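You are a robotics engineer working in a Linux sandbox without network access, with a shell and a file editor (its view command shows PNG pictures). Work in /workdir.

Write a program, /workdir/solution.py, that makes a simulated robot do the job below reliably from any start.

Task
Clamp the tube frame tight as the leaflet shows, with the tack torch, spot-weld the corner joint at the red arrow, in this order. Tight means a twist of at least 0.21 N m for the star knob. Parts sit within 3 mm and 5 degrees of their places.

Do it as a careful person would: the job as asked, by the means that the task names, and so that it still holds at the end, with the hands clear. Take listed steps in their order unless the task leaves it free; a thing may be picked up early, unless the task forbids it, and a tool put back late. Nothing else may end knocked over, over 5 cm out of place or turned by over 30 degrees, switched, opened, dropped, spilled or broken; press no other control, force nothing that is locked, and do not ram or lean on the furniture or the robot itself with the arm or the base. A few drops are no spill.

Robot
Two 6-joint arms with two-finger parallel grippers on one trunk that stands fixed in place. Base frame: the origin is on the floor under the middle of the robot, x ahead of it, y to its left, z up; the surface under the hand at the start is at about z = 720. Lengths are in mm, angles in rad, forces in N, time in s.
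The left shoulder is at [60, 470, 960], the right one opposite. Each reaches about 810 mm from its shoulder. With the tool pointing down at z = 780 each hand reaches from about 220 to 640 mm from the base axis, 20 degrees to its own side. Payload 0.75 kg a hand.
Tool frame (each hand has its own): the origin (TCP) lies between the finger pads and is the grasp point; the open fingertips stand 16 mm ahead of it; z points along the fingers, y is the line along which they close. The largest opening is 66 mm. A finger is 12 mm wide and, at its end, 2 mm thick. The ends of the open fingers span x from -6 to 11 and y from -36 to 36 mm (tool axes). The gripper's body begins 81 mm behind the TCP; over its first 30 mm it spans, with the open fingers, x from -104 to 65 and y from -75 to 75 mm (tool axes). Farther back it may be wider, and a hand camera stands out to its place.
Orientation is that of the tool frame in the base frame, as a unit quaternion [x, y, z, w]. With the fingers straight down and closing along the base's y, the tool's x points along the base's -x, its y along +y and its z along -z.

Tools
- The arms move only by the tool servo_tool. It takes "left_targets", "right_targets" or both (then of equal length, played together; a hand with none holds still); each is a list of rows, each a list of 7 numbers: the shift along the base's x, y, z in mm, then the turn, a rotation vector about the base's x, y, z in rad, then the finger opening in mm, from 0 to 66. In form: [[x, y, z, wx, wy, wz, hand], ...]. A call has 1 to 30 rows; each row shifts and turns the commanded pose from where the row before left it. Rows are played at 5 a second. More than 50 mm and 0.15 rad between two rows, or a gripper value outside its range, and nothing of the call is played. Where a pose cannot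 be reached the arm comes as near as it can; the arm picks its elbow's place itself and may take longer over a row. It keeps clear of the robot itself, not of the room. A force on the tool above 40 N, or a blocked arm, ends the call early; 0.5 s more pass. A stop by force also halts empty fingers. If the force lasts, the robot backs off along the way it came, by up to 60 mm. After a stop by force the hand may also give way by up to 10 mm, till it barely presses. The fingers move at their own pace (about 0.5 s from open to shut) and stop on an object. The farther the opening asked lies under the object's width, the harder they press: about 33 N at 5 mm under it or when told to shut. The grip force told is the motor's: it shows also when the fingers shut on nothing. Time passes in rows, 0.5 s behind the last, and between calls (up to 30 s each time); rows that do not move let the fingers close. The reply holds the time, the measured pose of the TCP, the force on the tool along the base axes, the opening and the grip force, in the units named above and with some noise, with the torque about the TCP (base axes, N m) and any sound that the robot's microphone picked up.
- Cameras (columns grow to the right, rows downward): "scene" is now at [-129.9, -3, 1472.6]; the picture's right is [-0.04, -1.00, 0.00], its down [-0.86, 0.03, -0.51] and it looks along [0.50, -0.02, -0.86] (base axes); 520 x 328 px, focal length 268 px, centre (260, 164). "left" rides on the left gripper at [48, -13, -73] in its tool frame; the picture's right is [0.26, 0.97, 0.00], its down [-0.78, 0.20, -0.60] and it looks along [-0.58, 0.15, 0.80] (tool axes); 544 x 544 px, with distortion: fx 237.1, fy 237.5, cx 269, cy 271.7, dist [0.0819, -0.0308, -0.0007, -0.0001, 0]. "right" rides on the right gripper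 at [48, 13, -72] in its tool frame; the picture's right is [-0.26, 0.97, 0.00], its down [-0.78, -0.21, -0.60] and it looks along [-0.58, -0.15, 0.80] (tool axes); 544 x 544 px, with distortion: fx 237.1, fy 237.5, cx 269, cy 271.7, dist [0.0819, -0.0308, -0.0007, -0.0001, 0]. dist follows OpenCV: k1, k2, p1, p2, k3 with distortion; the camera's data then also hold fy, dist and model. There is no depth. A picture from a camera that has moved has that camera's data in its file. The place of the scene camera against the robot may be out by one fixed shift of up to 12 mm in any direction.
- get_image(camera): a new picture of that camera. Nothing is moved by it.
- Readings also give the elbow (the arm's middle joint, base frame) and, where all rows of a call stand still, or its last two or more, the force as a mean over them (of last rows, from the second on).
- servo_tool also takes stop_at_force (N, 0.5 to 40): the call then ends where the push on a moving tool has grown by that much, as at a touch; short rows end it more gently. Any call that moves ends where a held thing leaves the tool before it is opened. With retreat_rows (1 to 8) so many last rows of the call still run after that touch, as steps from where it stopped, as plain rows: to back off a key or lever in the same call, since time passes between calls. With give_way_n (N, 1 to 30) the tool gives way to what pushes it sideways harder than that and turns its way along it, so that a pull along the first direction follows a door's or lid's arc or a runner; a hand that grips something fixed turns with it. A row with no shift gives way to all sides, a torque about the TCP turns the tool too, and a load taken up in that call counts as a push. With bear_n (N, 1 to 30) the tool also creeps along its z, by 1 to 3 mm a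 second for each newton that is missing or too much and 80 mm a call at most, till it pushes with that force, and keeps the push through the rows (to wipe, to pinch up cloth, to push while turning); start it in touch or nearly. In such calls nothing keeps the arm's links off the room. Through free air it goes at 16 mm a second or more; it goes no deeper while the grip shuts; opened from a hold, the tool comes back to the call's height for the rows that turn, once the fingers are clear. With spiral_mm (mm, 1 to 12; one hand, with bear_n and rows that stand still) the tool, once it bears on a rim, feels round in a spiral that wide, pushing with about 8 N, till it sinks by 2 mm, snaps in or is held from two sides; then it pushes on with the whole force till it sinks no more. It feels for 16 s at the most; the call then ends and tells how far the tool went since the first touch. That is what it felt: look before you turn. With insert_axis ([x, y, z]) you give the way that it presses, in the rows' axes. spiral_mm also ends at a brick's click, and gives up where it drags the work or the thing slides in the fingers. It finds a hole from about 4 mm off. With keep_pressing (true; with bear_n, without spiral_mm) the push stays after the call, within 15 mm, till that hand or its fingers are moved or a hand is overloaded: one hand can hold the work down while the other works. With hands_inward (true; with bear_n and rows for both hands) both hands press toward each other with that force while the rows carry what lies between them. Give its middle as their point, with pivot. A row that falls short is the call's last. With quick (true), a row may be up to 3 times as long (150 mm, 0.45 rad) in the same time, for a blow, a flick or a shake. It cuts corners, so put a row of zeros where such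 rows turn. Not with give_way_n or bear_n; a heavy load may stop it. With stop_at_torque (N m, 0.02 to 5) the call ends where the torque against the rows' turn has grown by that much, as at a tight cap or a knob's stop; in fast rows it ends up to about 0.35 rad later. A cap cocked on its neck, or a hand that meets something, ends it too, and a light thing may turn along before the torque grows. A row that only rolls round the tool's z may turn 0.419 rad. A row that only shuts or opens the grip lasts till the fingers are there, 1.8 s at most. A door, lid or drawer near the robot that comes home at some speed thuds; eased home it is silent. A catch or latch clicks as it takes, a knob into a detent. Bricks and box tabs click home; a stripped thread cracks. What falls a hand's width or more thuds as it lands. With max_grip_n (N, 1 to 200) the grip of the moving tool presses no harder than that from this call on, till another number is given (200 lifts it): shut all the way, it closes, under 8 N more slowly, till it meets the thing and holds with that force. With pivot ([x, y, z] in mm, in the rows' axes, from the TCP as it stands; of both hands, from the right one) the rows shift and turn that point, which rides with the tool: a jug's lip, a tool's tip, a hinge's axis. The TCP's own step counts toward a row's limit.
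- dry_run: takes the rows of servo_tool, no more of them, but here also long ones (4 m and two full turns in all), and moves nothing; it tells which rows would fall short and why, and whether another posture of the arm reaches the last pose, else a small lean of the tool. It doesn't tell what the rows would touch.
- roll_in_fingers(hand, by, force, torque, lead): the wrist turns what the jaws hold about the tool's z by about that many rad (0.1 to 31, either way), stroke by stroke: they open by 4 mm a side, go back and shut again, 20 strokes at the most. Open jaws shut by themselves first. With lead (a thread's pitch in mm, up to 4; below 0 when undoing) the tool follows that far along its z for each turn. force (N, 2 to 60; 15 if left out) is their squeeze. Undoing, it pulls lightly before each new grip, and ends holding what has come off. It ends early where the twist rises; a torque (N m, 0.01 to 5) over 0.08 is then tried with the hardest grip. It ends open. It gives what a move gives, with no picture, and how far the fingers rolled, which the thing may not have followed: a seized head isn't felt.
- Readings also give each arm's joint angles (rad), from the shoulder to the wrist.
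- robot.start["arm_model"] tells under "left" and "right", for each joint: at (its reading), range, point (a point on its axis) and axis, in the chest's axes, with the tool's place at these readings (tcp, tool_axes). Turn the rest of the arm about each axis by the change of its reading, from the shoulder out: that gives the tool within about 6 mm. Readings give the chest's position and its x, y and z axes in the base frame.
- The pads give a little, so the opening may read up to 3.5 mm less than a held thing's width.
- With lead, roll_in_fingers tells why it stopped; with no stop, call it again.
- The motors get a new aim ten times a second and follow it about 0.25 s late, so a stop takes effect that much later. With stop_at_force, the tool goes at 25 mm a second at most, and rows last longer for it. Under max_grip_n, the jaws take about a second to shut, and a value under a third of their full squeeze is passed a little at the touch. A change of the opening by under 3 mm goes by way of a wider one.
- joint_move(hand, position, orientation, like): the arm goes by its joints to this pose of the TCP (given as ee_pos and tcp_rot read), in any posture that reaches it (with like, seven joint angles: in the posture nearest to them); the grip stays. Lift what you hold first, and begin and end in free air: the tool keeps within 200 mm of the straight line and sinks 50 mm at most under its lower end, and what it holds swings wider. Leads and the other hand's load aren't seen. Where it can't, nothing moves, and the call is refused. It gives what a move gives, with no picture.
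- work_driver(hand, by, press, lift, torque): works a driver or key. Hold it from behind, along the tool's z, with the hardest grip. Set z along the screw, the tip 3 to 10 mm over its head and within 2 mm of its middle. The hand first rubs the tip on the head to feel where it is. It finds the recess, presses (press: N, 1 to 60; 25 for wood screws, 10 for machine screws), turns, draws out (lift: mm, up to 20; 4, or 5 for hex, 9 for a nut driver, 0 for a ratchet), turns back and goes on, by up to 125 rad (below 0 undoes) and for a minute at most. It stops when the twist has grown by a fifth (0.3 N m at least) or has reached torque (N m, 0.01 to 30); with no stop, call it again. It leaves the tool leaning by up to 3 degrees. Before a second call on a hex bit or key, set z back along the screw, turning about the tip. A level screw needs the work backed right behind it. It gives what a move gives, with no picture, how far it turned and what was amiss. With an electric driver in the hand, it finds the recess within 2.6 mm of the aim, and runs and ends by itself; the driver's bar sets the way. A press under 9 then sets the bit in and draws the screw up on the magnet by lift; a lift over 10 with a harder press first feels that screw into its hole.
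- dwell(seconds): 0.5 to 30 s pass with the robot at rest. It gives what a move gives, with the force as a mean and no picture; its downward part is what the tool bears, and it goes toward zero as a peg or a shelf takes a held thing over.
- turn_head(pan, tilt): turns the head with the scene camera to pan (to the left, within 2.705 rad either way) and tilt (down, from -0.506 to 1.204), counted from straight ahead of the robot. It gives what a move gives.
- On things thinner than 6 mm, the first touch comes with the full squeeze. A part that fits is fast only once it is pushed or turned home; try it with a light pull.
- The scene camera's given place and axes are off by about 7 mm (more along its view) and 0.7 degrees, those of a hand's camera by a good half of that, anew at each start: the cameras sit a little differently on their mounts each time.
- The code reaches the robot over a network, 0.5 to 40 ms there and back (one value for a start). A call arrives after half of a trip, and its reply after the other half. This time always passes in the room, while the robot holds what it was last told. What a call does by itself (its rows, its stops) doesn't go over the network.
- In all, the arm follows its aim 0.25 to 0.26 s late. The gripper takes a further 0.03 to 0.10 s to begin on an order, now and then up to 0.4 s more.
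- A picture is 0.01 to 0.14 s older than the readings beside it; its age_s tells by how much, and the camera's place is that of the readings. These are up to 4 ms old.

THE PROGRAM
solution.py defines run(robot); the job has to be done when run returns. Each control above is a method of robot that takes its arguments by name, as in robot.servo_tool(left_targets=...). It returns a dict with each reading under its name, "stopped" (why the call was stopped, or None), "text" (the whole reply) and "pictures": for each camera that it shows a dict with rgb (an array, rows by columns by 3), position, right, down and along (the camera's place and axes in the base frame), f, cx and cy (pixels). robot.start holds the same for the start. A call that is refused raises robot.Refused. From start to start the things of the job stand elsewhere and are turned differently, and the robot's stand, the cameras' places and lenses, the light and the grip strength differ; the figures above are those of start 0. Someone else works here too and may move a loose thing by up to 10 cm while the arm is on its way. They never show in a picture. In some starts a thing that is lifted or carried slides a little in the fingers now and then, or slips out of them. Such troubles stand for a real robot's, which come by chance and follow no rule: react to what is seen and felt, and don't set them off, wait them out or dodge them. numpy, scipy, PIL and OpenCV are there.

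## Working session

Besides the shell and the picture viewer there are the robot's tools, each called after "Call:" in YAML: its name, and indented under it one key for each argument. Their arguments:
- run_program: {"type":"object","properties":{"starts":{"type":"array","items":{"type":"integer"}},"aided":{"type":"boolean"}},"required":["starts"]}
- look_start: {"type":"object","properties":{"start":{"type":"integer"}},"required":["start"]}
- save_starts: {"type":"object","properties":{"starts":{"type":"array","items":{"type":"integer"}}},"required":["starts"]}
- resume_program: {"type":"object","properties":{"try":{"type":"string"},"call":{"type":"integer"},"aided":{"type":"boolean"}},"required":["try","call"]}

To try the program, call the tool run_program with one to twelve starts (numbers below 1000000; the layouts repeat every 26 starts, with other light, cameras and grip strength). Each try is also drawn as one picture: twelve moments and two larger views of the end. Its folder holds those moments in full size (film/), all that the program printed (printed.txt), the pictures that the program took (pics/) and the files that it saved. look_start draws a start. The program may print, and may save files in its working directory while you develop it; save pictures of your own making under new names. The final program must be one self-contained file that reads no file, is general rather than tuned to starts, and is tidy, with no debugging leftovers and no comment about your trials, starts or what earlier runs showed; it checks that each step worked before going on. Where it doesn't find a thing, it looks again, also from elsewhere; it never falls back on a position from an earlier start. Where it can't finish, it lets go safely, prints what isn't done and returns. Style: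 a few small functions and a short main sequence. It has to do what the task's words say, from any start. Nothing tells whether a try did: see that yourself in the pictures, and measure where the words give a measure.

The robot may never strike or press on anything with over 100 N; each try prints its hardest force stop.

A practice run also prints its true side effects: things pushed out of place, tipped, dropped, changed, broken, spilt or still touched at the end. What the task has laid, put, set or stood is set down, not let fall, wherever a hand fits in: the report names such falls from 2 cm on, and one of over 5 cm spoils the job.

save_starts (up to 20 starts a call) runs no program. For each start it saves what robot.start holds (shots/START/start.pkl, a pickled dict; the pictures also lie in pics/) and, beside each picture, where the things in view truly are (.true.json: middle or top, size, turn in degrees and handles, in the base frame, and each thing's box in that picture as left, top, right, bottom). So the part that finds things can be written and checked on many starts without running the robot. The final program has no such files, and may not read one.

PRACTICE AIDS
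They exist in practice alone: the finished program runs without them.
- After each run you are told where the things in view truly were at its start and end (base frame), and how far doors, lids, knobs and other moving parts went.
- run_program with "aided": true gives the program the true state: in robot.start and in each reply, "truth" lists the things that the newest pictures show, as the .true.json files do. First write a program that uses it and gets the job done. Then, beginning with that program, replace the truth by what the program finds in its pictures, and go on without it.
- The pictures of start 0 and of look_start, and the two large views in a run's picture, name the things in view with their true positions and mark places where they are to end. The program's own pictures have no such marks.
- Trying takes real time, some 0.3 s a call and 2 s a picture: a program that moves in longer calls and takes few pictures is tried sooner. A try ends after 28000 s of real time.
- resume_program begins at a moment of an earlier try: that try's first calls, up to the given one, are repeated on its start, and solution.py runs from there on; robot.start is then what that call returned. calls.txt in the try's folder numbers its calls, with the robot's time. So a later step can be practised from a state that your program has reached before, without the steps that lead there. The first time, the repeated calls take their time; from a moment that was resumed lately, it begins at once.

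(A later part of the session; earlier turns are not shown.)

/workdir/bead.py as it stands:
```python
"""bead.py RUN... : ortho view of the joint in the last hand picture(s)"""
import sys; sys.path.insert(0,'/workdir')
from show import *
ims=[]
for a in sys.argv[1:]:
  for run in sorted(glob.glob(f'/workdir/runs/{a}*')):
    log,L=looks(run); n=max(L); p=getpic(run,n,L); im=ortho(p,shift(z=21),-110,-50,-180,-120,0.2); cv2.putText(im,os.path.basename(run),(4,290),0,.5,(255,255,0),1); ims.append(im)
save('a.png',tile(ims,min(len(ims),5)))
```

```bash
cd /workdir && cat dbg.py ld.py show.py build.py lg.sh tmp/u9.py tmp/s1.py; ls runs | tail -20; du -sh runs; df -h /workdir | tail -1
```

```text
import pickle, time, traceback, os, json
import numpy as np
class Logged:
    """dev wrapper: logs calls and replies without pixels"""
    def __init__(s, robot):
        s._r=robot; s.log=[]; s.start=robot.start; s.Refused=robot.Refused; s.n=0; s.extra=[]; s.t=robot.start.get('t',0); s.tr=robot.start.get('truth'); s.J=None; s.g=None
    def __getattr__(s,name):
        f=getattr(s._r,name)
        def call(**kw):
            rep=f(**kw); s.n+=1; s.t=rep.get('t',s.t)
            s.tr=rep.get('truth') or s.tr
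            s.log.append((s.n,name,kw,{k:v for k,v in rep.items() if k!='pictures'}))
            for l in rep['text'].split('\n'):
                if any(w in l for w in ('sound','heard','click','thud','crack')): s.g['log']('SOUND',l)
            return rep
        return call
    def stamp(s): return f'[{s.n} {s.t:.0f}s]'
    def note(s,**kw): s.extra.append((s.n,kw))
    def things(s):
        t=s.tr
        if not t: return []
        if isinstance(t,dict): t=t.get('things') or sum((v if isinstance(v,list) else v.get('things',[]) for v in t.values()),[])
        return t
    def truth(s,part):
        if not s.tr: return ''
        b=s.g['CELL'].base; o=np.linalg.inv(b)[:3,3]
        J=np.array([round((o[0]-15)/50)*50+15,round((o[1]-40)/50)*50+40,732])
        c=[t for t in s.things() if t['name']==part.kind]
        if not c: return 'T?'
        t=min(c,key=lambda t:np.linalg.norm(np.array(t['centre'])-J-part.pose[:3,3]))
        yaw=np.degrees(np.arctan2(part.pose[1,0],part.pose[0,0]))
        return f"T-err {part.pose[:3,3]-(np.array(t['centre'])-J)} yaw {(yaw-t['yaw']+90)%180-90:.1f} tilt {t.get('tilt')}/{np.degrees(np.arccos(min(part.pose[2,2],1))):.1f}"
    def checkpoint(s,cell):
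        r=cell.robot
        cell.robot=None
        for a in cell.arms: a.robot=None
        st=dict(cell={k:v for k,v in cell.__dict__.items() if k not in('arms','left','right','parts','button')},button=getattr(cell,'button',None) and cell.button.pose,
                parts=[dict(p.__dict__) for p in cell.parts],
                arms=[{k:(v if k!='load' else (cell.parts.index(v) if v in cell.parts else None)) for k,v in a.__dict__.items() if k not in('reply','way_back')} for a in cell.arms])
        cell.robot=r
        for a in cell.arms: a.robot=r
        pickle.dump(st,open(f'state_{s.n}.pkl','wb')); s.g['log']('CHECKPOINT',s.n,'t',s.t); s.dump()
    def dump(s): pickle.dump((s.log,s.extra),open('log.pkl','wb'))
def restore(g,robot,f):
    st=pickle.load(open(f,'rb'))
    cell=g['Cell'].__new__(g['Cell']); cell.__dict__.update(st['cell']); cell.robot=robot; cell.parts=[]
    for d in st['parts']:
        p=g['Part'](d['kind'],d['pose']); p.__dict__.update(d); cell.parts.append(p)
    cell.button=g['Part']('start button',st['button']) if st.get('button') is not None else None
    cell.arms=[]
    for d in st['arms']:
        a=g['Arm'].__new__(g['Arm']); a.__dict__.update(d); a.robot=robot; a.load=None if d['load'] is None else cell.parts[d['load']]; a.reply=robot.start; cell.arms.append(a)
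    cell.left,cell.right=cell.arms
    return cell
def run(robot,g):
    robot=Logged(robot); robot.g=g; g['LOG']=open('dbg.txt','w'); t0=time.time()
    try:
        if robot.start.get('t',0)>0 and 'RESUME' in g:
            g['CELL']=cell=restore(g,robot,g['RESUME']); g['resumed'](cell)
        else:
            g['CELL']=cell=g['Cell'](robot); g['job'](cell)
    except BaseException:
        traceback.print_exc(file=g['LOG']); print(traceback.format_exc()[-400:])
    finally:
        robot.dump(); print('real',round(time.time()-t0),'s'); g['LOG'].close()
def _yaw(s,part):
    t=s.log[-1][3].get('truth')
    if not t: return ''
    b=s.g['CELL'].base; o=np.linalg.inv(b)[:3,3]
    J=np.array([round((o[0]-15)/50)*50+15,round((o[1]-40)/50)*50+40,732])
    c=[x for x in t if x['name']==part.kind and np.linalg.norm(np.array(x['centre'])-J-part.pose[:3,3])<30]
    return [(x['yaw'],x['centre'][2]-732) for x in c]
Logged.yaw=_yaw
def _torch(s):
    rep=next(l[3] for l in s.log[::-1] if 'right_ee_pos' in l[3]); t=rep.get('truth') or []
    g=s.g; b=g['CELL'].base; o=np.linalg.inv(b)[:3,3]
    J=np.array([round((o[0]-15)/50)*50+15,round((o[1]-40)/50)*50+40,732])
    R=g['CELL'].right; q=R.backward(_read(rep,'right')); out=[(R.pose_at(q)@R.hold@g['MOUTH'])[:3,3],rep['right_ft_force'][2]] if R.load else []
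    return out+[(x['yaw'],x['tilt'],np.array(x['handles'][0])-J) for x in t if x['name']=='tack torch']
def _read(rep,side):
    from scipy.spatial.transform import Rotation
    P=np.eye(4); P[:3,3]=rep[side+'_ee_pos']; P[:3,:3]=Rotation.from_quat(rep[side+'_tcp_rot']).as_matrix(); return P
Logged.torch=_torch
import sys,json,pickle,glob,os; sys.path.insert(0,'/workdir')
from lib import *
np.set_printoptions(precision=2,suppress=True,linewidth=200)
_c={}
def picfile(run,n):
    if run not in _c:
        log,_=pickle.load(open(run+'/log.pkl','rb'))
        fs=sorted((f for f in glob.glob(run+'/pics/*.png') if not os.path.basename(f).startswith('000')),key=lambda f:int(os.path.basename(f).split('_')[0]))
        ns=[l[0] for l in log if l[1]=='get_image']
        _c[run]=dict(zip(ns,fs[len(fs)-len(ns):]))
    return _c[run][n][:-4]
def load(run,n,cam=None):
    f=picfile(run,n)
    d=json.load(open(f+'.json')); d['rgb']=cv2.imread(f+'.png')[...,::-1]
    return Picture(d)
def save(f,im): cv2.imwrite('/workdir/tmp/'+f,np.ascontiguousarray(np.clip(im,0,255).astype(np.uint8)[...,::-1]))
def ortho(pic,pose,x0,x1,y0,y1,res,gamma=1.0,step=10):
    """image of the plane z=0 of pose; x to the right, y up; grid"""
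    X,Y=np.meshgrid(np.arange(x0,x1,res),np.arange(y1,y0,-res))
    uv=pic.project(apply(pose,np.stack([X,Y,0*X],-1).reshape(-1,3))).reshape(*X.shape,2).astype(np.float32)
    im=cv2.remap(pic.rgb,uv,None,cv2.INTER_CUBIC); im=(255*(np.clip(im,0,255)/255)**gamma).astype(np.uint8)
    ov=im.copy()
    for x in range(int(np.ceil(x0/step))*step,int(x1),step):
        u=int(round((x-x0)/res)); cv2.line(ov,(u,0),(u,im.shape[0]),(0,255,0) if x%50 else (255,0,255),1)
    for y in range(int(np.ceil(y0/step))*step,int(y1),step):
        v=int(round((y1-y)/res)); cv2.line(ov,(0,v),(im.shape[1],v),(0,255,0) if y%50 else (255,0,255),1)
    im=cv2.addWeighted(im,.75,ov,.25,0)
    for x in range(int(np.ceil(x0/50))*50,int(x1),50): cv2.putText(im,str(x),(int((x-x0)/res),12),0,.4,(255,255,0),1)
    for y in range(int(np.ceil(y0/50))*50,int(y1),50): cv2.putText(im,str(y),(0,int((y1-y)/res)),0,.4,(255,255,0),1)
    return im
def tile(ims,cols):
    H=max(i.shape[0] for i in ims);W=max(i.shape[1] for i in ims); rows=(len(ims)+cols-1)//cols
    M=np.zeros((rows*H,cols*W,3),np.uint8)
    for k,i in enumerate(ims): M[k//cols*H:k//cols*H+i.shape[0],k%cols*W:k%cols*W+i.shape[1]]=np.clip(i,0,255)
    return M
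"""show.py run n1 n2 ... : hand pictures with the model (as it was before the fit) drawn in"""
import sys; sys.path.insert(0,'/workdir')
from ld import *
def looks(run):
    log,ex=pickle.load(open(run+'/log.pkl','rb')); return log,{n:e for n,e in ex if e['kind']=='look'}
def hidden(pic,e):
    for side in (-1, 1):
        points = apply(inv(e['mount']), finger(side, e['width']+.7))
        for near in (points[:len(points) // 2], points[len(points) // 3:]):
            cv2.fillConvexPoly(pic.hidden, cv2.convexHull(pic.pixels(near[near[:, 2] > 5]).round().astype(np.int32)), 1.0)
    pic.hidden = cv2.dilate(pic.hidden, np.ones((3, 3)))
def getpic(run,n,L):
    p=load(run,n)
    if n in L: p.pose=L[n]['cam']; hidden(p,L[n])
    return p
def draw(p,parts,k=1.,mask=True,gamma=.8):
    im=(255*(cv2.resize(p.rgb,None,fx=k,fy=k,interpolation=cv2.INTER_CUBIC).clip(0,255)/255)**gamma).astype(np.uint8)
    for kind,pose in parts:
        pt=Part(kind,pose); a,b,c=pt.half
        if kind=='star knob': e=np.array([(r*np.cos(t),r*np.sin(t),c) for t in np.arange(0,6.28,.2) for r in (4,16)])
        else: e=box_edges(pt,apply(inv(pose),p.pose[:3,3]))[0][:,0]
        X=apply(inv(p.pose)@pose,e); X=X[X[:,2]>10]
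        for u,v in (p.pixels(X)+.5)*k-.5:
            if 0<=u<im.shape[1]-1 and 0<=v<im.shape[0]-1: im[int(round(v)),int(round(u))]=(255,0,255) if kind!='clamp bar' else (0,255,0)
    if mask:
        cs,_=cv2.findContours(cv2.resize(p.hidden,None,fx=k,fy=k,interpolation=0).astype(np.uint8),cv2.RETR_LIST,cv2.CHAIN_APPROX_NONE); cv2.drawContours(im,cs,-1,(0,120,0),1)
    return im[::-1,::-1].copy()
if __name__=='__main__':
    a=sys.argv[1:]; k=1.;cols=3
    if a[0].startswith('-'): k,cols=map(float,a.pop(0)[1:].split(',')); cols=int(cols)
    run=glob.glob(f'/workdir/runs/{int(a[0]):03d}_start{a[0].split(":")[1]}' if ':' in a[0] and 0 else (f'/workdir/runs/{int(a[0].split(":")[0]):03d}_start'+(a[0].split(':')[1] if ':' in a[0] else '*')))[0]
    log,L=looks(run); ims=[]
    for n in map(int,a[1:]):
        p=getpic(run,n,L); im=draw(p,L[n]['parts'] if n in L else [],k)
        if p.rgb.shape[0]!=p.rgb.shape[1]: im=im[::-1,::-1].copy()
        cv2.putText(im,str(n),(4,16),0,.6,(255,255,0),2); ims.append(im)
    save('a.png',tile(ims,cols))
import sys,glob,re
final='--final' in sys.argv
extra=[a for a in sys.argv[1:] if not a.startswith('--')]
src=''.join(open(f).read() for f in sorted(glob.glob('/workdir/src/*.py')))
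if final: src=''.join(l for l in src.splitlines(True) if '#DBG' not in l)
open('/workdir/lib.py','w').write(src)
for e in extra: src+='\n\n'+open(e).read()
compile(src,'solution.py','exec')
open('/workdir/solution.py','w').write(src)
print(len(src.splitlines()),'lines')
#!/bin/bash
# lg.sh RUN pattern [width]
cat /workdir/runs/$1*/dbg.txt | sed 's/array//g; s/np.float64//g; s/ \+/ /g; s/\[ /[/g; s/ \]/]/g' | grep -E "$2" | cut -c1-${3:-150}
import sys; sys.path.insert(0,'/workdir')
from show import *
import dbg, lib
st=pickle.load(open('/workdir/shots/0/start.pkl','rb'))
class R: start=st
cell=dbg.restore(vars(lib),R,'/workdir/runs/041_start17/state_143.pkl')
L,Rr=cell.arms
for a in cell.arms: a.offsets=np.zeros(6)
torch=cell.parts[0]
print(torch.kind)
cell.parts=[torch]+[Part(k,s) for k,s in TUBE_SEATS]+[Part('clamp bar',flat(0,0,25,np.pi/2))]+[Part('star knob',flat(0,y,40)) for y in (100,-100)]
for J in [(515,-110),(465,-110),(515,-60),(515,-10),(465,-60),(465,-10),(465,40),(415,-10),(415,40)]:
    for a in cell.arms: a.base=shift(-J[0],-J[1],-732)
    cell.fixed=GROUND+SURROUNDINGS+carried(L.base,TRUNK)+carried(shift(60,-420,91),STAND)
    yaw,poke=plan_tack(cell); T=shift(z=12)@aimed(cell,yaw)
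    torch.pose=T; Rr.q=Rr.joints_for(T@TORCH_GRASP)
    noz=(T@NOZZLE)[:3,3]
    print(J,round(yaw/DEG),noz)
    for aside,height,yw,lean in ((-90,80,20,30),(-60,80,20,30),(-30,80,10,30),(-30,60,10,40),(0,60,0,40),(60,70,-15,30),(90,70,-15,30),(120,70,-25,30)):
        out=None
        for ahead in range(-60,-300,-20):
            p=L.view_of(cell.joint[:2],ahead,aside,height,yw,lean)
            if cell.free(L,p,25): out=p;break
        if out is None: print('   ',aside,height,None); continue
        cam=out@L.mount; v=apply(inv(cam),noz); d=noz-cam[:3,3]
        print('   ',aside,height,'ahead',ahead,'tcp',out[:3,3].round(),'base',apply(inv(L.base),out[:3,3]).round(),'dist',round(norm(d)),'az',round(np.degrees(np.arctan2(d[1],d[0]))),'el',round(np.degrees(np.arcsin(d[2]/norm(d)))),'px',(v[:2]/v[2]*237).round())
import sys; sys.path.insert(0,'/workdir')
from show import *
import lib,dbg
ims=[]
for run,n in (('051_start27',475),('051_start29',598),('051_start28',4),('051_start42',4),('051_start35',73),('051_start28',568)):
    run='runs/'+run
    st=pickle.load(open(sorted(glob.glob(run+'/state_*.pkl'))[0],'rb')) if glob.glob(run+'/state_*.pkl') else None
    p=load(run,n)
    ims.append(cv2.resize(p.rgb[40:240,100:440],None,fx=2.2,fy=2.2,interpolation=cv2.INTER_CUBIC))
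save('a.png',tile(ims,2))
043_start17
044_start17
045_start17
046_start17
047_start0
048_start13
048_start20
048_start9
049_start39
049_start46
050_start39
050_start46
051_start27
051_start28
051_start29
051_start32
051_start33
051_start35
051_start42
051_start43
1.6G	runs
/dev/vda        252G  3.1G   79G   4% /
```

```bash
cd /workdir && python3 bead.py 051_start32 051_start33 051_start43; ls runs/051_start27 runs/051_start27/pics | head -40
```

```text
runs/051_start27:
calls.txt
dbg.txt
film
film.png
log.pkl
pics
printed.txt
solution.py
state_131.pkl
state_176.pkl
state_202.pkl
state_267.pkl
state_290.pkl
state_320.pkl
state_350.pkl
state_378.pkl
state_401.pkl
state_427.pkl
state_473.pkl
state_89.pkl

runs/051_start27/pics:
000_left.json
000_left.png
000_right.json
000_right.png
000_scene.json
000_scene.png
003_scene.json
003_scene.png
004_scene.json
004_scene.png
007_left.json
007_left.png
009_left.json
009_left.png
012_left.json
012_left.png
014_left.json
```

View /workdir/tmp/a.png

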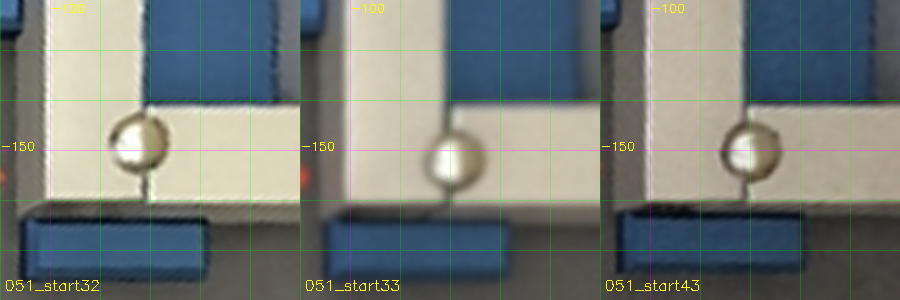

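```bash
cd /workdir && for s in 27 29 28 42 35; do echo == $s; ./lg.sh 051_start$s "AGAIN|survey|LEG|Trace|Failed" 330 | head -60; done
```

```text
== 27
[4 4s] survey [('lon', 34, 240, -2, 2, 1.0), ('lon', 12, 284, -2, 179, 1.0), ('cro', 119, 385, -2, -1, 1.0), ('cro', -67, 392, -2, 6, 1.0), ('cro', -78, 337, -2, 4, 1.0), ('cro', 189, 334, -2, 173, 1.0), ('sho', 206, -125, -2, 171, 1.0), ('sho', 11, -256, -2, 167, 1.0), ('sho', -89, -256, -2, 160, 1.0), ('sho', -79, -326, -2, 15
[50 97s] survey [('lon', 34, 240, -2, 2, 1.0), ('lon', 12, 284, -2, 179, 1.0), ('cro', 119, 385, -2, -1, 1.0), ('cro', -67, 392, -2, 6, 1.0), ('cro', -78, 337, -2, 4, 1.0), ('cro', 189, 334, -2, 173, 1.0), ('sho', 206, -125, -2, 171, 1.0), ('sho', 11, -256, -2, 167, 1.0), ('sho', -89, -256, -2, 160, 1.0), ('sho', -79, -326, -2, 
[64 120s] LEG long tube [-90. 0.] from [34. 240. -2.] left s 0.0 lean 0.0 cost [1.45 0.19 1.17] True
[89 156s] LEG long tube [90. 0.] from [12. 284. -2.] left s 0.0 lean -28.0 cost [3.86 0.09 1.93] True
[131 209s] LEG cross tube [0. -150.] from [-78. 337. -2.] left s -20.0 lean 0.0 cost [13.78 0.14 2.21] [-58. 0. 17.8]
[149 240s] LEG cross tube [0. -150.] from [-58. 0. 18.] right s -20.0 lean 0.0 cost [4.09 2.21 1.2] True
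[176 283s] LEG cross tube [0. 150.] from [-67. 392. -2.] left s -20.0 lean -10.0 cost [1.96 0.09 1.19] True
[202 317s] LEG cross tube [0. -50.] from [189. 334. -2.] left s -20.0 lean 24.0 cost [6.03 0.16 2.36] True
[206 324s] AGAIN the cross tube is not where it was
[208 327s] survey [('cro', 119, 385, -2, 179, 1.0), ('cro', 189, 334, -2, 173, 1.0), ('sho', 206, -125, -2, 171, 1.0), ('sho', 11, -256, -2, 167, 1.0), ('sho', -89, -256, -2, 160, 1.0), ('sho', -79, -326, -2, 150, 1.0), ('sho', -81, -393, -2, 177, 0.9), ('sho', 235, -252, -2, 108, 0.9)]
[208 327s] LEG cross tube [0. -50.] from [189. 334. -2.] left s -20.0 lean 24.0 cost [6.03 0.16 2.36] True
[212 335s] AGAIN the cross tube is not where it was
[214 338s] survey [('cro', 119, 385, -2, 179, 1.0), ('cro', 189, 334, -2, 173, 1.0), ('sho', 206, -125, -2, 171, 1.0), ('sho', 11, -256, -2, 167, 1.0), ('sho', -89, -256, -2, 160, 1.0), ('sho', -79, -326, -2, 150, 1.0), ('sho', -81, -393, -2, 177, 1.0), ('sho', 235, -253, -2, 108, 0.9)]
[214 338s] LEG cross tube [0. -50.] from [189. 334. -2.] left s -20.0 lean 24.0 cost [6.03 0.16 2.36] True
[218 346s] AGAIN the cross tube is not where it was
[220 350s] survey [('cro', 119, 385, -2, 179, 1.0), ('cro', 189, 334, -2, 173, 1.0), ('sho', 206, -125, -2, 171, 1.0), ('sho', 11, -256, -2, 167, 1.0), ('sho', -89, -256, -2, 160, 1.0), ('sho', -79, -326, -2, 150, 1.0), ('sho', -81, -393, -2, 177, 1.0), ('sho', 235, -252, -2, 108, 0.9)]
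[220 350s] LEG cross tube [0. -50.] from [189. 334. -2.] left s -20.0 lean 24.0 cost [6.03 0.16 2.36] True
[222 356s] AGAIN the cross tube is not where it was
[224 359s] survey [('cro', 119, 385, -2, 179, 1.0), ('cro', 189, 334, -2, 173, 1.0), ('sho', 206, -125, -2, 171, 1.0), ('sho', 11, -256, -2, 167, 1.0), ('sho', -89, -256, -2, 160, 1.0), ('sho', -79, -326, -2, 150, 1.0), ('sho', -81, -393, -2, 177, 1.0), ('sho', 235, -252, -2, 108, 0.9)]
[224 359s] LEG cross tube [0. -50.] from [189. 334. -2.] left s -20.0 lean 24.0 cost [6.03 0.16 2.36] True
[228 367s] AGAIN the cross tube is not where it was
[230 370s] survey [('cro', 119, 385, -2, 179, 1.0), ('cro', 189, 334, -2, 173, 1.0), ('sho', 206, -125, -2, 171, 1.0), ('sho', 11, -256, -2, 167, 1.0), ('sho', -89, -256, -2, 160, 1.0), ('sho', -79, -327, -2, 150, 1.0), ('sho', -81, -393, -2, 176, 1.0), ('sho', 235, -252, -2, 108, 0.9)]
[230 370s] LEG cross tube [0. -50.] from [189. 334. -2.] left s -20.0 lean 24.0 cost [6.03 0.16 2.36] True
[234 378s] AGAIN the cross tube is not where it was
[236 382s] survey [('cro', 119, 385, -2, 179, 1.0), ('cro', 189, 334, -2, 173, 1.0), ('sho', 206, -125, -2, 171, 1.0), ('sho', 11, -256, -2, 167, 1.0), ('sho', -89, -256, -2, 160, 1.0), ('sho', -79, -326, -2, 150, 1.0), ('sho', -81, -393, -2, 177, 1.0), ('sho', 235, -252, -2, 108, 0.9)]
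[236 382s] LEG cross tube [0. -50.] from [189. 334. -2.] left s -20.0 lean 24.0 cost [6.03 0.16 2.36] True
[240 390s] AGAIN the cross tube is not where it was
[242 393s] survey [('cro', 119, 385, -2, -1, 1.0), ('cro', 189, 334, -2, 173, 1.0), ('sho', 206, -125, -2, 171, 1.0), ('sho', 11, -256, -2, 167, 1.0), ('sho', -89, -256, -2, 160, 1.0), ('sho', -79, -326, -2, 150, 1.0), ('sho', -81, -393, -2, 177, 1.0), ('sho', 235, -253, -2, 108, 0.9)]
[242 393s] LEG cross tube [0. -50.] from [189. 334. -2.] left s -20.0 lean 24.0 cost [6.03 0.16 2.36] True
[267 426s] LEG cross tube [0. 50.] from [119. 385. -2.] left s -20.0 lean 0.0 cost [1.99 0.08 1.23] True
[290 458s] LEG short tube [35. 100.] from [206. -125. -2.] right s 0.0 lean -36.0 cost [6.19 0.39 2.47] True
[320 511s] LEG short tube [-35. 100.] from [11. -256. -2.] right s 12.0 lean -20.0 cost [3.39 0.12 2.31] True
[324 519s] AGAIN the short tube is not where it was
[326 523s] survey [('sho', 14, -333, -2, 168, 1.0), ('sho', -89, -256, -2, 160, 1.0), ('sho', -79, -326, -2, 150, 1.0), ('sho', -81, -393, -2, 177, 1.0), ('sho', 235, -252, -2, 109, 0.9)]
[326 523s] LEG short tube [-35. 100.] from [-89. -256. -2.] right s 12.0 lean -20.0 cost [3.4 0.13 2.31] True
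[350 558s] LEG short tube [35. -100.] from [14. -333. -2.] right s 12.0 lean -20.0 cost [3.43 0.41 2.06] True
[378 610s] LEG short tube [-35. -100.] from [-79. -326. -2.] right s -12.0 lean 12.0 cost [4.26 0.3 2.78] True
[401 645s] LEG short tube [35. 0.] from [235. -252. -2.] right s 0.0 lean -10.0 cost [6.64 4.87 1.68] True
[427 682s] LEG short tube [-35. 0.] from [-81. -393. -2.] right s -24.0 lean 24.0 cost [16.96 6.24 0.28] [-28. 0. 17.8]
[446 713s] LEG short tube [-35. 0.] from [-28. 0. 18.] right s 0.0 lean 0.0 cost [1.62 0.29 1.24] True
[473 749s] AGAIN no clamp bar is within reach
[475 754s] survey []
[475 754s] AGAIN no clamp bar is within reach
[476 754s] survey []
[476 754s] AGAIN no clamp bar is within reach
[477 754s] survey []
[477 754s] AGAIN no clamp bar is within reach
[478 754s] survey []
[478 754s] AGAIN no clamp bar is within reach
[479 754s] survey []
[479 754s] AGAIN no clamp bar is within reach
[480 754s] survey []
[480 754s] AGAIN no clamp bar is within reach
[481 754s] survey []
[481 754s] AGAIN no clamp bar is within reach
[482 754s] survey []
[482 754s] AGAIN no clamp bar is within reach
[483 754s] survey []
[483 754s] AGAIN no clamp bar is within reach
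[483 754s] Traceback (most recent call last):
== 29
[4 4s] survey [('lon', 39, 291, -2, 3, 1.0), ('lon', -25, 229, -2, 4, 1.0), ('cro', 120, 335, -2, 0, 1.0), ('cro', -69, 337, -2, 1, 1.0), ('sho', 144, -352, -2, 77, 1.0), ('sho', 13, -240, -2, 13, 1.0), ('sho', -9, -297, -2, 175, 1.0), ('sho', -120, -215, -2, 170, 1.0), ('sho', -113, -270, -2, 5, 1.0), ('cro', -57, 405, -2, 169,
[50 98s] survey [('lon', 39, 291, -2, 3, 1.0), ('lon', -25, 229, -2, 4, 1.0), ('cro', 120, 335, -2, 0, 1.0), ('cro', -69, 337, -2, 1, 1.0), ('sho', 144, -352, -2, 78, 1.0), ('sho', 13, -239, -2, 13, 1.0), ('sho', -9, -297, -2, 175, 1.0), ('sho', -120, -215, -2, 170, 1.0), ('sho', -113, -270, -2, 5, 1.0), ('cro', -57, 405, -2, 16
[56 108s] LEG long tube [-90. 0.] from [-25. 229. -2.] left s 0.0 lean -10.0 cost [1.68 0.13 1.47] True
[81 143s] LEG long tube [90. 0.] from [39. 291. -2.] left s 50.0 lean -28.0 cost [13.36 0.24 6.35] True
[108 200s] LEG cross tube [0. -150.] from [-69. 337. -2.] left s -20.0 lean 0.0 cost [9.65 0.11 0.16] [-165. 0. -2.]
[124 229s] LEG cross tube [0. -150.] from [-165. 0. -2.] right s -20.0 lean -10.0 cost [2.04 0.18 1.18] True
[149 268s] LEG cross tube [0. 150.] from [120. 335. -2.] left s -20.0 lean 0.0 cost [1.97 0.09 1.2] True
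[173 301s] LEG cross tube [0. -50.] from [-57. 405. -2.] left s 40.0 lean -36.0 cost [9.88 0.05 2.13] True
[200 339s] LEG cross tube [0. 50.] from [152. 396. -2.] left s -20.0 lean 0.0 cost [2.48 0.07 1.74] True
[261 426s] AGAIN the cross tube is not in its seat
[263 430s] survey [('sho', 144, -352, -2, 77, 1.0), ('sho', 13, -239, -2, 13, 1.0), ('sho', -9, -297, -2, 175, 1.0), ('sho', -120, -215, -2, 170, 1.0), ('sho', -113, -270, -2, 5, 1.0), ('sho', 190, -229, -2, 14, 0.8)]
[263 430s] LEG cross tube [0. 50.] from [-0. 50. 18.] left s -20.0 lean 0.0 cost [2.75 0.34 1.74] True
[328 519s] LEG short tube [35. 100.] from [13. -239. -2.] right s 0.0 lean 0.0 cost [10.82 0.09 0.16] [-165. 0. -2.]
[345 548s] LEG short tube [35. 100.] from [-165. 0. -2.] left s 12.0 lean -20.0 cost [3.52 0.5 2.07] True
[372 590s] LEG short tube [-35. 100.] from [-120. -215. -2.] right s 12.0 lean -28.0 cost [4.3 0.3 1.98] True
[401 632s] LEG short tube [35. -100.] from [190. -229. -2.] right s 12.0 lean -28.0 cost [3.88 0.47 1.4] True
[466 735s] AGAIN the short tube is not in its seat
[468 740s] survey [('sho', 144, -352, -2, 78, 1.0), ('sho', -9, -297, -2, 175, 1.0), ('sho', -113, -270, -2, 5, 1.0)]
[468 740s] LEG short tube [35. -100.] from [35. -100. 16.] right s 12.0 lean -20.0 cost [4.67 1.65 2.06] True
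[496 777s] LEG short tube [-35. -100.] from [-113. -270. -2.] right s 12.0 lean -20.0 cost [3.1 0.09 2.06] True
[522 815s] LEG short tube [35. 0.] from [-9. -297. -2.] right s 12.0 lean -20.0 cost [2.81 0.1 1.76] True
[545 848s] LEG short tube [-35. 0.] from [144. -352. -2.] right s 12.0 lean -10.0 cost [2.64 0.92 1.46] True
[550 860s] AGAIN the short tube is not where it was
[552 864s] survey [('sho', 144, -352, -2, 78, 1.0)]
[552 864s] LEG short tube [-35. 0.] from [144. -352. -2.] right s 12.0 lean -10.0 cost [2.64 0.92 1.46] True
[596 930s] AGAIN no clamp bar is within reach
[598 935s] survey []
[598 935s] AGAIN no clamp bar is within reach
[599 935s] survey []
[599 935s] AGAIN no clamp bar is within reach
[600 935s] survey []
[600 935s] AGAIN no clamp bar is within reach
[601 935s] survey []
[601 935s] AGAIN no clamp bar is within reach
[602 935s] survey []
[602 935s] AGAIN no clamp bar is within reach
[603 935s] survey []
[603 935s] AGAIN no clamp bar is within reach
[604 935s] survey []
[604 935s] AGAIN no clamp bar is within reach
[605 935s] survey []
[605 935s] AGAIN no clamp bar is within reach
[606 935s] survey []
[606 935s] AGAIN no clamp bar is within reach
[606 935s] Traceback (most recent call last):
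 raise Failed("too many troubles")
<run_path>.Failed: too many troubles
== 28
[4 4s] survey [('lon', 76, 265, -2, 2, 1.0), ('lon', 32, 220, -2, 0, 1.0), ('cro', 172, 317, -2, 6, 1.0), ('cro', -62, 321, -2, 0, 1.0), ('sho', 232, -228, -2, 163, 1.0), ('sho', 205, -153, -2, 16, 1.0), ('sho', 5, -214, -2, 9, 1.0), ('sho', -19, -305, -2, 5, 1.0), ('sho', -117, -277, -2, 42, 1.0), ('cro', 148, 373, -2, 0, 1.0),
[50 98s] survey [('lon', 76, 265, -2, 2, 1.0), ('lon', 32, 220, -2, 0, 1.0), ('cro', 172, 317, -2, 6, 1.0), ('cro', -62, 321, -2, 0, 1.0), ('sho', 232, -228, -2, 163, 1.0), ('sho', 205, -153, -2, 16, 1.0), ('sho', 5, -214, -2, 9, 1.0), ('sho', -19, -305, -2, 6, 1.0), ('sho', -117, -277, -2, 42, 1.0), ('cro', 148, 373, -2, 0, 1.0
[62 118s] LEG long tube [-90. 0.] from [32. 220. -2.] left s 0.0 lean 0.0 cost [1.45 0.18 1.19] True
[88 154s] LEG long tube [90. 0.] from [76. 265. -2.] left s 25.0 lean -28.0 cost [6.24 0.32 2.85] True
[113 198s] LEG cross tube [0. -150.] from [-62. 321. -2.] left s -20.0 lean -10.0 cost [9.66 0.08 0.19] [-165. 0. -2.]
[130 227s] LEG cross tube [0. -150.] from [-165. 0. -2.] right s -20.0 lean 0.0 cost [2.06 0.18 1.2] True
[135 240s] AGAIN the cross tube is not where it was
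[137 246s] survey [('cro', 172, 317, -2, 6, 1.0), ('cro', -155, 61, -2, 90, 1.0), ('sho', 232, -228, -2, 163, 1.0), ('sho', 205, -153, -2, 16, 1.0), ('sho', 5, -214, -2, 9, 1.0), ('sho', -19, -305, -2, 6, 1.0), ('sho', -118, -277, -2, 43, 1.0), ('cro', 148, 373, -2, 0, 1.0), ('cro', -79, 391, -2, 8, 1.0), ('lon', -101, 2, 30, 90
[137 246s] LEG cross tube [0. -150.] from [-155. 61. -2.] right s -40.0 lean 12.0 cost [8.19 3.59 1.23] True
[145 262s] AGAIN the fingers did not get down to the cross tube
[147 267s] survey [('cro', 172, 317, -2, 5, 1.0), ('sho', 232, -228, -2, 163, 1.0), ('sho', 205, -153, -2, 16, 1.0), ('sho', 5, -214, -2, 9, 1.0), ('sho', -19, -305, -2, 6, 1.0), ('sho', -117, -277, -2, 43, 1.0), ('cro', -157, 56, -2, 90, 1.0), ('cro', 148, 373, -2, 0, 1.0), ('cro', -79, 391, -2, 8, 1.0), ('lon', 72, 4, 30, 90, 
[147 267s] LEG cross tube [0. -150.] from [-157. 56. -2.] right s -20.0 lean 12.0 cost [4.88 2.06 1.22] True
[173 307s] LEG cross tube [0. 150.] from [172. 317. -2.] left s -20.0 lean -10.0 cost [2.79 0.94 1.17] True
[183 328s] AGAIN the cross tube slipped out
[186 336s] survey [('cro', 173, 310, -2, 4, 1.0), ('sho', 232, -228, -2, 163, 1.0), ('sho', 205, -153, -2, 16, 1.0), ('sho', 5, -214, -2, 9, 1.0), ('sho', -19, -305, -2, 5, 1.0), ('sho', -117, -277, -2, 43, 1.0), ('cro', 148, 373, -2, 0, 1.0), ('cro', -79, 391, -2, 8, 1.0), ('lon', -101, 2, 30, 90, 0.7), ('sho', 162, 84, -2, 93,
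[186 336s] LEG cross tube [0. 150.] from [173. 310. -2.] left s -20.0 lean 12.0 cost [2.91 0.1 1.21] True
[219 380s] LEG cross tube [0. -50.] from [-79. 391. -2.] left s -20.0 lean -28.0 cost [4.63 0.06 2.14] True
[246 418s] LEG cross tube [0. 50.] from [148. 373. -2.] left s -20.0 lean 0.0 cost [1.96 0.07 1.21] True
[271 455s] LEG short tube [35. 100.] from [205. -153. -2.] right s 24.0 lean -36.0 cost [13.37 0.56 0.57] [-165. 80. -2.]
[291 503s] LEG short tube [35. 100.] from [-165. 80. -2.] left s 12.0 lean -20.0 cost [3.21 0.21 2.04] True
[320 554s] LEG short tube [-35. 100.] from [5. -214. -2.] right s -24.0 lean 0.0 cost [11.34 0.4 0.18] [-165. 0. -2.]
[331 581s] AGAIN the short tube slipped out
[335 588s] survey [('sho', 232, -228, -2, 163, 1.0), ('sho', -117, -277, -2, 43, 1.0), ('sho', 3, -277, -2, 1, 1.0), ('sho', -19, -305, -2, 5, 1.0), ('cro', -10, -50, 30, 0, 0.7), ('sho', 162, 79, -2, 91, 0.7), ('sho', 73, 115, 30, 90, 0.7), ('cla', 24, 497, -7, 162, 0.6)]
[335 588s] LEG short tube [-35. 100.] from [3. -277. -2.] right s 24.0 lean -20.0 cost [15.5 4.1 0.54] [-165. 80. -2.]
[354 624s] LEG short tube [-35. 100.] from [-165. 80. -2.] left s 12.0 lean -20.0 cost [3.12 0.21 1.95] True
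[398 693s] LEG short tube [35. -100.] from [-19. -305. -2.] right s 12.0 lean -20.0 cost [3.22 0.18 2.09] True
[425 734s] AGAIN the short tube is not in its seat
[427 739s] survey [('sho', 232, -228, -2, 163, 1.0), ('sho', -118, -277, -2, 43, 1.0), ('sho', 32, -98, 18, 89, 1.0)]
[427 739s] LEG short tube [35. -100.] from [32. -98. 18.] right s -24.0 lean 12.0 cost [11.97 1.73 8.53] True
[452 776s] LEG short tube [-35. -100.] from [-118. -277. -2.] right s 12.0 lean -20.0 cost [3.08 0.06 2.07] True
[489 833s] LEG short tube [35. 0.] from [232. -228. -2.] right s 12.0 lean -36.0 cost [12.78 4.12 5.14] True
[518 894s] AGAIN the short tube is not in its seat
[520 899s] survey [('lon', -102, -5, 30, 90, 0.7), ('sho', 73, 115, 30, 91, 0.7)]
[520 899s] LEG short tube [35. 0.] from [31. -0. 10.] left s 12.0 lean -20.0 cost [3.6 1.17 1.47] True
[534 921s] AGAIN the fingers missed the short tube
[536 926s] survey [('sho', 36, 1, 10, 89, 1.0), ('cla', 24, 497, -7, 162, 0.6)]
[536 926s] LEG short tube [35. 0.] from [36. 1. 10.] left s 12.0 lean -20.0 cost [3.91 1.48 1.47] True
[566 966s] AGAIN the short tube is not in its seat
[568 972s] survey [('sho', 31, 0, 18, 91, 1.0), ('lon', -102, -5, 30, 90, 0.7), ('sho', 73, 115, 30, 90, 0.7)]
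[568 972s] AGAIN no short tube is within reach
[569 972s] survey [('sho', 31, 0, 18, 91, 1.0), ('lon', -102, -5, 30, 90, 0.7), ('sho', 73, 115, 30, 91, 0.7), ('sho', -50, -51, 30, 0, 0.7), ('cla', 24, 497, -7, 162, 0.6)]
[569 972s] AGAIN no short tube is within reach
[570 972s] survey [('sho', 31, 0, 18, 91, 1.0), ('lon', -102, -5, 30, 90, 0.7), ('sho', 73, 115, 30, 91, 0.7), ('sho', -50, -51, 30, 0, 0.7), ('cla', 24, 497, -7, 162, 0.6)]
[570 972s] AGAIN no short tube is within reach
[571 972s] survey [('sho', 31, 0, 18, 91, 1.0), ('lon', -102, -5, 30, 90, 0.7), ('sho', 73, 115, 30, 91, 0.7), ('sho', -50, -51, 30, 0, 0.7), ('cla', 24, 497, -7, 162, 0.6)]
[571 972s] AGAIN no short tube is within reach
[572 972s] survey [('sho', 31, 0, 18, 91, 1.0), ('lon', -102, -5, 30, 90, 0.7), ('sho', 73, 115, 30, 91, 0.7), ('sho', -50, -51, 30, 0, 0.7)]
[572 972s] AGAIN no short tube is within reach
[573 972s] survey [('sho', 31, 0, 18, 91, 1.0), ('lon', -102, -5, 30, 90, 0.7), ('sho', 73, 115, 30, 90, 0.7), ('sho', -50, -51, 30, 0, 0.7), ('cla', 23, 497, -7, 162, 0.6)]
[573 972s] AGAIN no short tube is within reach
[574 972s] survey [('sho', 31, 0, 18, 91, 1.0), ('lon', -102, -5, 30, 90, 0.7), ('sho', 73, 115, 30, 91, 0.7), ('sho', -50, -51, 30, 0, 0.7), ('cla', 24, 497, -7, 162, 0.6)]
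[574 972s] AGAIN no short tube is within reach
[574 972s] Traceback (most recent call last):
 raise Failed("too many troubles")
<run_path>.Failed: too many troubles
== 42
[4 4s] survey [('lon', 50, 236, -2, 1, 1.0), ('lon', 2, 296, -2, 0, 1.0), ('cla', 13, 531, -7, 163, 1.0), ('sho', 157, -272, -2, 140, 1.0), ('sho', -6, -225, -2, 10, 1.0), ('sho', -37, -279, -2, 12, 1.0), ('sho', -134, -200, -2, 178, 1.0), ('sho', -125, -268, -2, 89, 1.0), ('cro', 146, 366, -2, 3, 1.0), ('sho', -86, -421, -2, 26
[50 96s] survey [('lon', 50, 236, -2, 1, 1.0), ('lon', 2, 296, -2, 180, 1.0), ('cla', 13, 531, -7, 163, 1.0), ('sho', 157, -272, -2, 140, 1.0), ('sho', -6, -225, -2, 10, 1.0), ('sho', -37, -279, -2, 12, 1.0), ('sho', -134, -200, -2, 178, 1.0), ('cro', 146, 366, -2, 3, 1.0), ('sho', -86, -421, -2, 26, 1.0), ('sho', -125, -268, -2
[62 116s] LEG long tube [-90. 0.] from [50. 236. -2.] left s 0.0 lean -10.0 cost [1.35 0.1 1.17] True
[86 150s] LEG long tube [90. 0.] from [2. 296. -2.] left s 0.0 lean -20.0 cost [2.97 0.71 1.48] True
[111 184s] LEG cross tube [0. -150.] from [-69. 334. -2.] left s -20.0 lean 0.0 cost [14.04 0.38 2.22] [-58. -50. 17.8]
[127 212s] LEG cross tube [0. -150.] from [-58. -50. 18.] right s -20.0 lean 0.0 cost [4.1 2.21 1.21] True
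[159 258s] LEG cross tube [0. 150.] from [-52. 376. -2.] left s -20.0 lean -10.0 cost [1.91 0.06 1.17] True
[170 275s] AGAIN the cross tube slipped out
[174 280s] survey [('cla', 13, 531, -7, 163, 1.0), ('cro', -64, 379, -2, 178, 1.0), ('sho', 157, -272, -2, 140, 1.0), ('sho', -6, -225, -2, 10, 1.0), ('sho', -38, -279, -2, 12, 1.0), ('sho', -134, -200, -2, 178, 1.0), ('sho', -125, -268, -2, 89, 1.0), ('cro', 146, 366, -2, 3, 1.0), ('sho', -86, -421, -2, 26, 1.0), ('cro', 127, 4
[174 280s] LEG cross tube [0. 150.] from [-64. 379. -2.] left s -20.0 lean -10.0 cost [1.9 0.05 1.17] True
[198 311s] LEG cross tube [0. -50.] from [146. 366. -2.] left s -20.0 lean 0.0 cost [2.75 0.07 2.] True
[237 364s] LEG cross tube [0. 50.] from [127. 441. -2.] left s -20.0 lean -10.0 cost [1.94 0.06 1.2] True
[264 405s] LEG short tube [35. 100.] from [-6. -225. -2.] right s 0.0 lean -20.0 cost [11.48 0.12 0.53] [-28. 0. 17.8]
[283 439s] LEG short tube [35. 100.] from [-28. 0. 18.] left s 12.0 lean -20.0 cost [3.44 0.49 1.99] True
[315 490s] AGAIN the short tube is not in its seat
[317 495s] survey [('cla', 13, 531, -7, 163, 1.0), ('sho', 157, -272, -2, 140, 1.0), ('sho', -38, -279, -2, 12, 1.0), ('sho', -134, -200, -2, 178, 1.0), ('sho', -125, -268, -2, 89, 1.0), ('sho', -86, -421, -2, 26, 1.0), ('sho', -48, 145, 30, -180, 0.8)]
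[317 495s] LEG short tube [35. 100.] from [34. 100. 16.] left s 12.0 lean -20.0 cost [4.07 1.12 1.99] True
[323 506s] AGAIN the short tube is not where it was
[325 511s] survey [('cla', 13, 531, -7, 163, 1.0), ('sho', 157, -272, -2, 140, 1.0), ('sho', -37, -279, -2, 12, 1.0), ('sho', -134, -200, -2, 178, 1.0), ('sho', -125, -268, -2, 89, 1.0), ('sho', -86, -421, -2, 26, 1.0)]
[325 511s] LEG short tube [35. 100.] from [-134. -200. -2.] right s -24.0 lean -20.0 cost [13.15 0.83 1.14] [-28. 0. 17.8]
[344 547s] LEG short tube [35. 100.] from [-28. 0. 18.] left s 12.0 lean -20.0 cost [3.44 0.49 1.99] True
[406 640s] AGAIN the short tube is not in its seat
[408 645s] survey [('cla', 13, 531, -7, 163, 1.0), ('sho', 157, -272, -2, 140, 1.0), ('sho', -37, -279, -2, 12, 1.0), ('sho', -125, -268, -2, 89, 1.0), ('sho', -86, -421, -2, 26, 1.0), ('sho', 36, 100, 30, 87, 0.9), ('sho', 73, 115, 30, 92, 0.7)]
[408 645s] LEG short tube [35. 100.] from [36. 100. 30.] left s 12.0 lean -10.0 cost [5.07 1.06 3.75] True
[469 726s] AGAIN the short tube is not in its seat
[471 732s] survey [('cla', 13, 531, -7, 163, 1.0), ('sho', 157, -272, -2, 140, 1.0), ('sho', -37, -279, -2, 12, 1.0), ('sho', -125, -268, -2, 89, 1.0), ('sho', -86, -421, -2, 26, 1.0), ('sho', 37, 99, 30, 87, 1.0), ('sho', -48, 145, 30, 0, 0.8), ('sho', 73, 115, 30, 91, 0.7)]
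[471 732s] LEG short tube [35. 100.] from [34. 100. 14.] left s 12.0 lean -10.0 cost [7.3 2.94 4.09] True
[477 744s] AGAIN the short tube is not where it was
[479 748s] survey [('cla', 13, 531, -7, 163, 1.0), ('sho', 157, -272, -2, 140, 1.0), ('sho', -37, -279, -2, 12, 1.0), ('sho', -125, -268, -2, 89, 1.0), ('sho', -86, -421, -2, 26, 1.0), ('sho', 73, 116, 30, 91, 0.7), ('sho', -36, 49, 30, 0, 0.6)]
[479 748s] LEG short tube [35. 100.] from [73. 116. 30.] left s 12.0 lean -10.0 cost [4.86 0.5 4.09] True
[483 757s] AGAIN the short tube is not where it was
[485 762s] survey [('cla', 13, 531, -7, 163, 1.0), ('sho', 157, -272, -2, 140, 1.0), ('sho', -37, -279, -2, 12, 1.0), ('sho', -125, -268, -2, 89, 1.0), ('sho', -86, -421, -2, 26, 1.0), ('sho', -48, 145, 30, 180, 0.9), ('sho', 73, 115, 30, 91, 0.7)]
[485 762s] LEG short tube [35. 100.] from [-48. 145. 30.] left s 12.0 lean -10.0 cost [4.77 0.41 4.09] True
[550 852s] AGAIN the short tube is not in its seat
[552 857s] survey [('cla', 13, 531, -7, 163, 1.0), ('sho', 157, -272, -2, 140, 1.0), ('sho', -38, -279, -2, 12, 1.0), ('sho', -125, -268, -2, 89, 1.0), ('cro', 31, 234, 10, 95, 1.0), ('sho', -86, -421, -2, 26, 1.0), ('sho', 38, 108, 30, 87, 0.9), ('sho', 73, 115, 30, 90, 0.9), ('cro', 16, 220, 30, 95, 0.8), ('sho', -49, 48, 30, 
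[552 857s] LEG short tube [35. 100.] from [34. 100. 13.] left s 12.0 lean -10.0 cost [7.46 3.69 3.51] True
[558 870s] AGAIN the short tube is not where it was
[560 874s] survey [('cla', 13, 531, -7, 163, 1.0), ('sho', 157, -272, -2, 140, 1.0), ('sho', -37, -279, -2, 12, 1.0), ('sho', -125, -268, -2, 89, 1.0), ('cro', 31, 234, 10, 95, 1.0), ('sho', -86, -421, -2, 26, 1.0), ('sho', 73, 115, 30, 90, 0.9), ('cro', 16, 220, 30, 95, 0.8), ('sho', -49, 48, 30, 0, 0.8)]
[560 874s] LEG short tube [35. 100.] from [73. 115. 30.] left s 12.0 lean -10.0 cost [4.27 0.5 3.51] True
[564 883s] AGAIN the short tube is not where it was
[566 888s] survey [('cla', 13, 531, -7, 163, 1.0), ('sho', 157, -272, -2, 140, 1.0), ('sho', -37, -279, -2, 12, 1.0), ('sho', -125, -268, -2, 89, 1.0), ('sho', -86, -421, -2, 26, 1.0), ('sho', 73, 115, 30, 90, 0.9), ('cro', 16, 220, 30, 95, 0.8), ('sho', -49, 48, 30, 0, 0.7)]
[566 888s] LEG short tube [35. 100.] from [73. 115. 30.] left s 12.0 lean -10.0 cost [4.27 0.5 3.51] True
[570 897s] AGAIN the short tube is not where it was
[570 897s] Traceback (most recent call last):
 raise Failed("too many troubles")
<run_path>.Failed: too many troubles
== 35
[4 3s] survey [('lon', 17, 274, -2, 176, 1.0), ('lon', -9, 225, -2, 1, 1.0), ('cro', 140, 328, -2, 180, 1.0), ('cro', 116, 388, -2, 11, 1.0), ('cro', -87, 327, -2, 3, 1.0), ('sho', 178, -210, -2, 21, 1.0), ('sho', 107, -327, -2, 6, 1.0), ('sho', 20, -235, -2, 180, 1.0), ('sho', -105, -287, -2, 179, 1.0), ('sho', -158, -107, -2, 
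[50 97s] survey [('lon', 17, 274, -2, 176, 1.0), ('lon', -9, 225, -2, 1, 1.0), ('cro', 140, 328, -2, 0, 1.0), ('cro', 116, 388, -2, 11, 1.0), ('cro', -87, 327, -2, 2, 1.0), ('sho', 177, -210, -2, 21, 1.0), ('sho', 107, -327, -2, 6, 1.0), ('sho', 20, -235, -2, 180, 1.0), ('sho', -104, -287, -2, 179, 1.0), ('sho', -158, -107, -2, 
[54 104s] LEG long tube [-90. 0.] from [-9. 225. -2.] left s 0.0 lean -20.0 cost [3.51 0.36 2.37] True
[68 127s] AGAIN the long tube slipped out
[73 138s] survey [('lon', -8, 250, -2, 176, 1.0), ('lon', 17, 276, -2, 177, 1.0), ('cro', 140, 328, -2, 180, 1.0), ('cro', 116, 388, -2, 11, 1.0), ('cro', -87, 327, -2, 3, 1.0), ('sho', 178, -210, -2, 21, 1.0), ('sho', 107, -327, -2, 6, 1.0), ('sho', 20, -235, -2, 180, 1.0), ('sho', -105, -287, -2, 179, 1.0), ('sho', -158, -107,
[73 138s] AGAIN no long tube is within reach
[74 138s] survey [('lon', -8, 250, -2, 176, 1.0), ('lon', 17, 276, -2, 177, 1.0), ('cro', 140, 328, -2, 180, 1.0), ('cro', 116, 388, -2, 11, 1.0), ('cro', -87, 327, -2, 3, 1.0), ('sho', 178, -210, -2, 21, 1.0), ('sho', 107, -327, -2, 6, 1.0), ('sho', 20, -235, -2, 180, 1.0), ('sho', -104, -287, -2, 179, 1.0), ('sho', -158, -107,
[74 138s] AGAIN no long tube is within reach
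[75 138s] survey [('lon', -8, 250, -2, 176, 1.0), ('lon', 17, 276, -2, 177, 1.0), ('cro', 140, 328, -2, 180, 1.0), ('cro', 116, 388, -2, 11, 1.0), ('cro', -87, 327, -2, 2, 1.0), ('sho', 178, -210, -2, 21, 1.0), ('sho', 107, -327, -2, 7, 1.0), ('sho', 20, -235, -2, 180, 1.0), ('sho', -104, -287, -2, 179, 1.0), ('sho', -158, -107,
[75 138s] AGAIN no long tube is within reach
[76 138s] survey [('lon', -8, 250, -2, 176, 1.0), ('lon', 17, 276, -2, 177, 1.0), ('cro', 140, 328, -2, 0, 1.0), ('cro', 116, 388, -2, 11, 1.0), ('cro', -87, 327, -2, 3, 1.0), ('sho', 178, -210, -2, 21, 1.0), ('sho', 107, -327, -2, 6, 1.0), ('sho', 20, -235, -2, 180, 1.0), ('sho', -104, -287, -2, 179, 1.0), ('sho', -158, -107, -
[76 138s] AGAIN no long tube is within reach
[77 138s] survey [('lon', -8, 250, -2, 176, 1.0), ('lon', 17, 276, -2, 177, 1.0), ('cro', 140, 328, -2, 180, 1.0), ('cro', 116, 388, -2, 11, 1.0), ('cro', -87, 327, -2, 3, 1.0), ('sho', 178, -210, -2, 21, 1.0), ('sho', 107, -327, -2, 6, 1.0), ('sho', 20, -235, -2, 180, 1.0), ('sho', -104, -287, -2, 179, 1.0), ('sho', -158, -107,
[77 138s] AGAIN no long tube is within reach
[78 138s] survey [('lon', -8, 250, -2, 176, 1.0), ('cro', 140, 328, -2, 180, 1.0), ('cro', 116, 388, -2, 11, 1.0), ('cro', -69, 389, -2, 175, 1.0), ('cro', -87, 327, -2, 3, 1.0), ('sho', 178, -210, -2, 21, 1.0), ('sho', 107, -327, -2, 6, 1.0), ('sho', 20, -235, -2, 180, 1.0), ('sho', -105, -287, -2, 179, 1.0), ('sho', -158, -107
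[78 138s] AGAIN no long tube is within reach
[79 138s] survey [('lon', -8, 250, -2, 176, 1.0), ('lon', 17, 276, -2, 177, 1.0), ('cro', 140, 328, -2, 0, 1.0), ('cro', 116, 388, -2, 11, 1.0), ('cro', -87, 327, -2, 2, 1.0), ('sho', 178, -210, -2, 21, 1.0), ('sho', 107, -327, -2, 6, 1.0), ('sho', 20, -235, -2, 180, 1.0), ('sho', -104, -287, -2, 179, 1.0), ('sho', -158, -107, -
[79 138s] AGAIN no long tube is within reach
[80 138s] survey [('lon', -8, 250, -2, 176, 1.0), ('cro', 140, 328, -2, 0, 1.0), ('cro', 116, 388, -2, 11, 1.0), ('cro', -87, 327, -2, 3, 1.0), ('sho', 178, -210, -2, 21, 1.0), ('sho', 107, -327, -2, 6, 1.0), ('sho', 20, -235, -2, 180, 1.0), ('sho', -104, -287, -2, 179, 1.0), ('sho', -158, -107, -2, 85, 1.0), ('lon', 17, 276, -2
[80 138s] AGAIN no long tube is within reach
[81 138s] survey [('lon', -8, 250, -2, 176, 1.0), ('cro', 140, 328, -2, 180, 1.0), ('cro', 116, 388, -2, 11, 1.0), ('cro', -69, 389, -2, 175, 1.0), ('cro', -87, 327, -2, 3, 1.0), ('sho', 178, -210, -2, 21, 1.0), ('sho', 107, -327, -2, 6, 1.0), ('sho', 20, -235, -2, 180, 1.0), ('sho', -104, -287, -2, 179, 1.0), ('sho', -158, -107
[81 138s] AGAIN no long tube is within reach
[81 138s] Traceback (most recent call last):
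 raise Failed("too many troubles")
<run_path>.Failed: too many troubles
```

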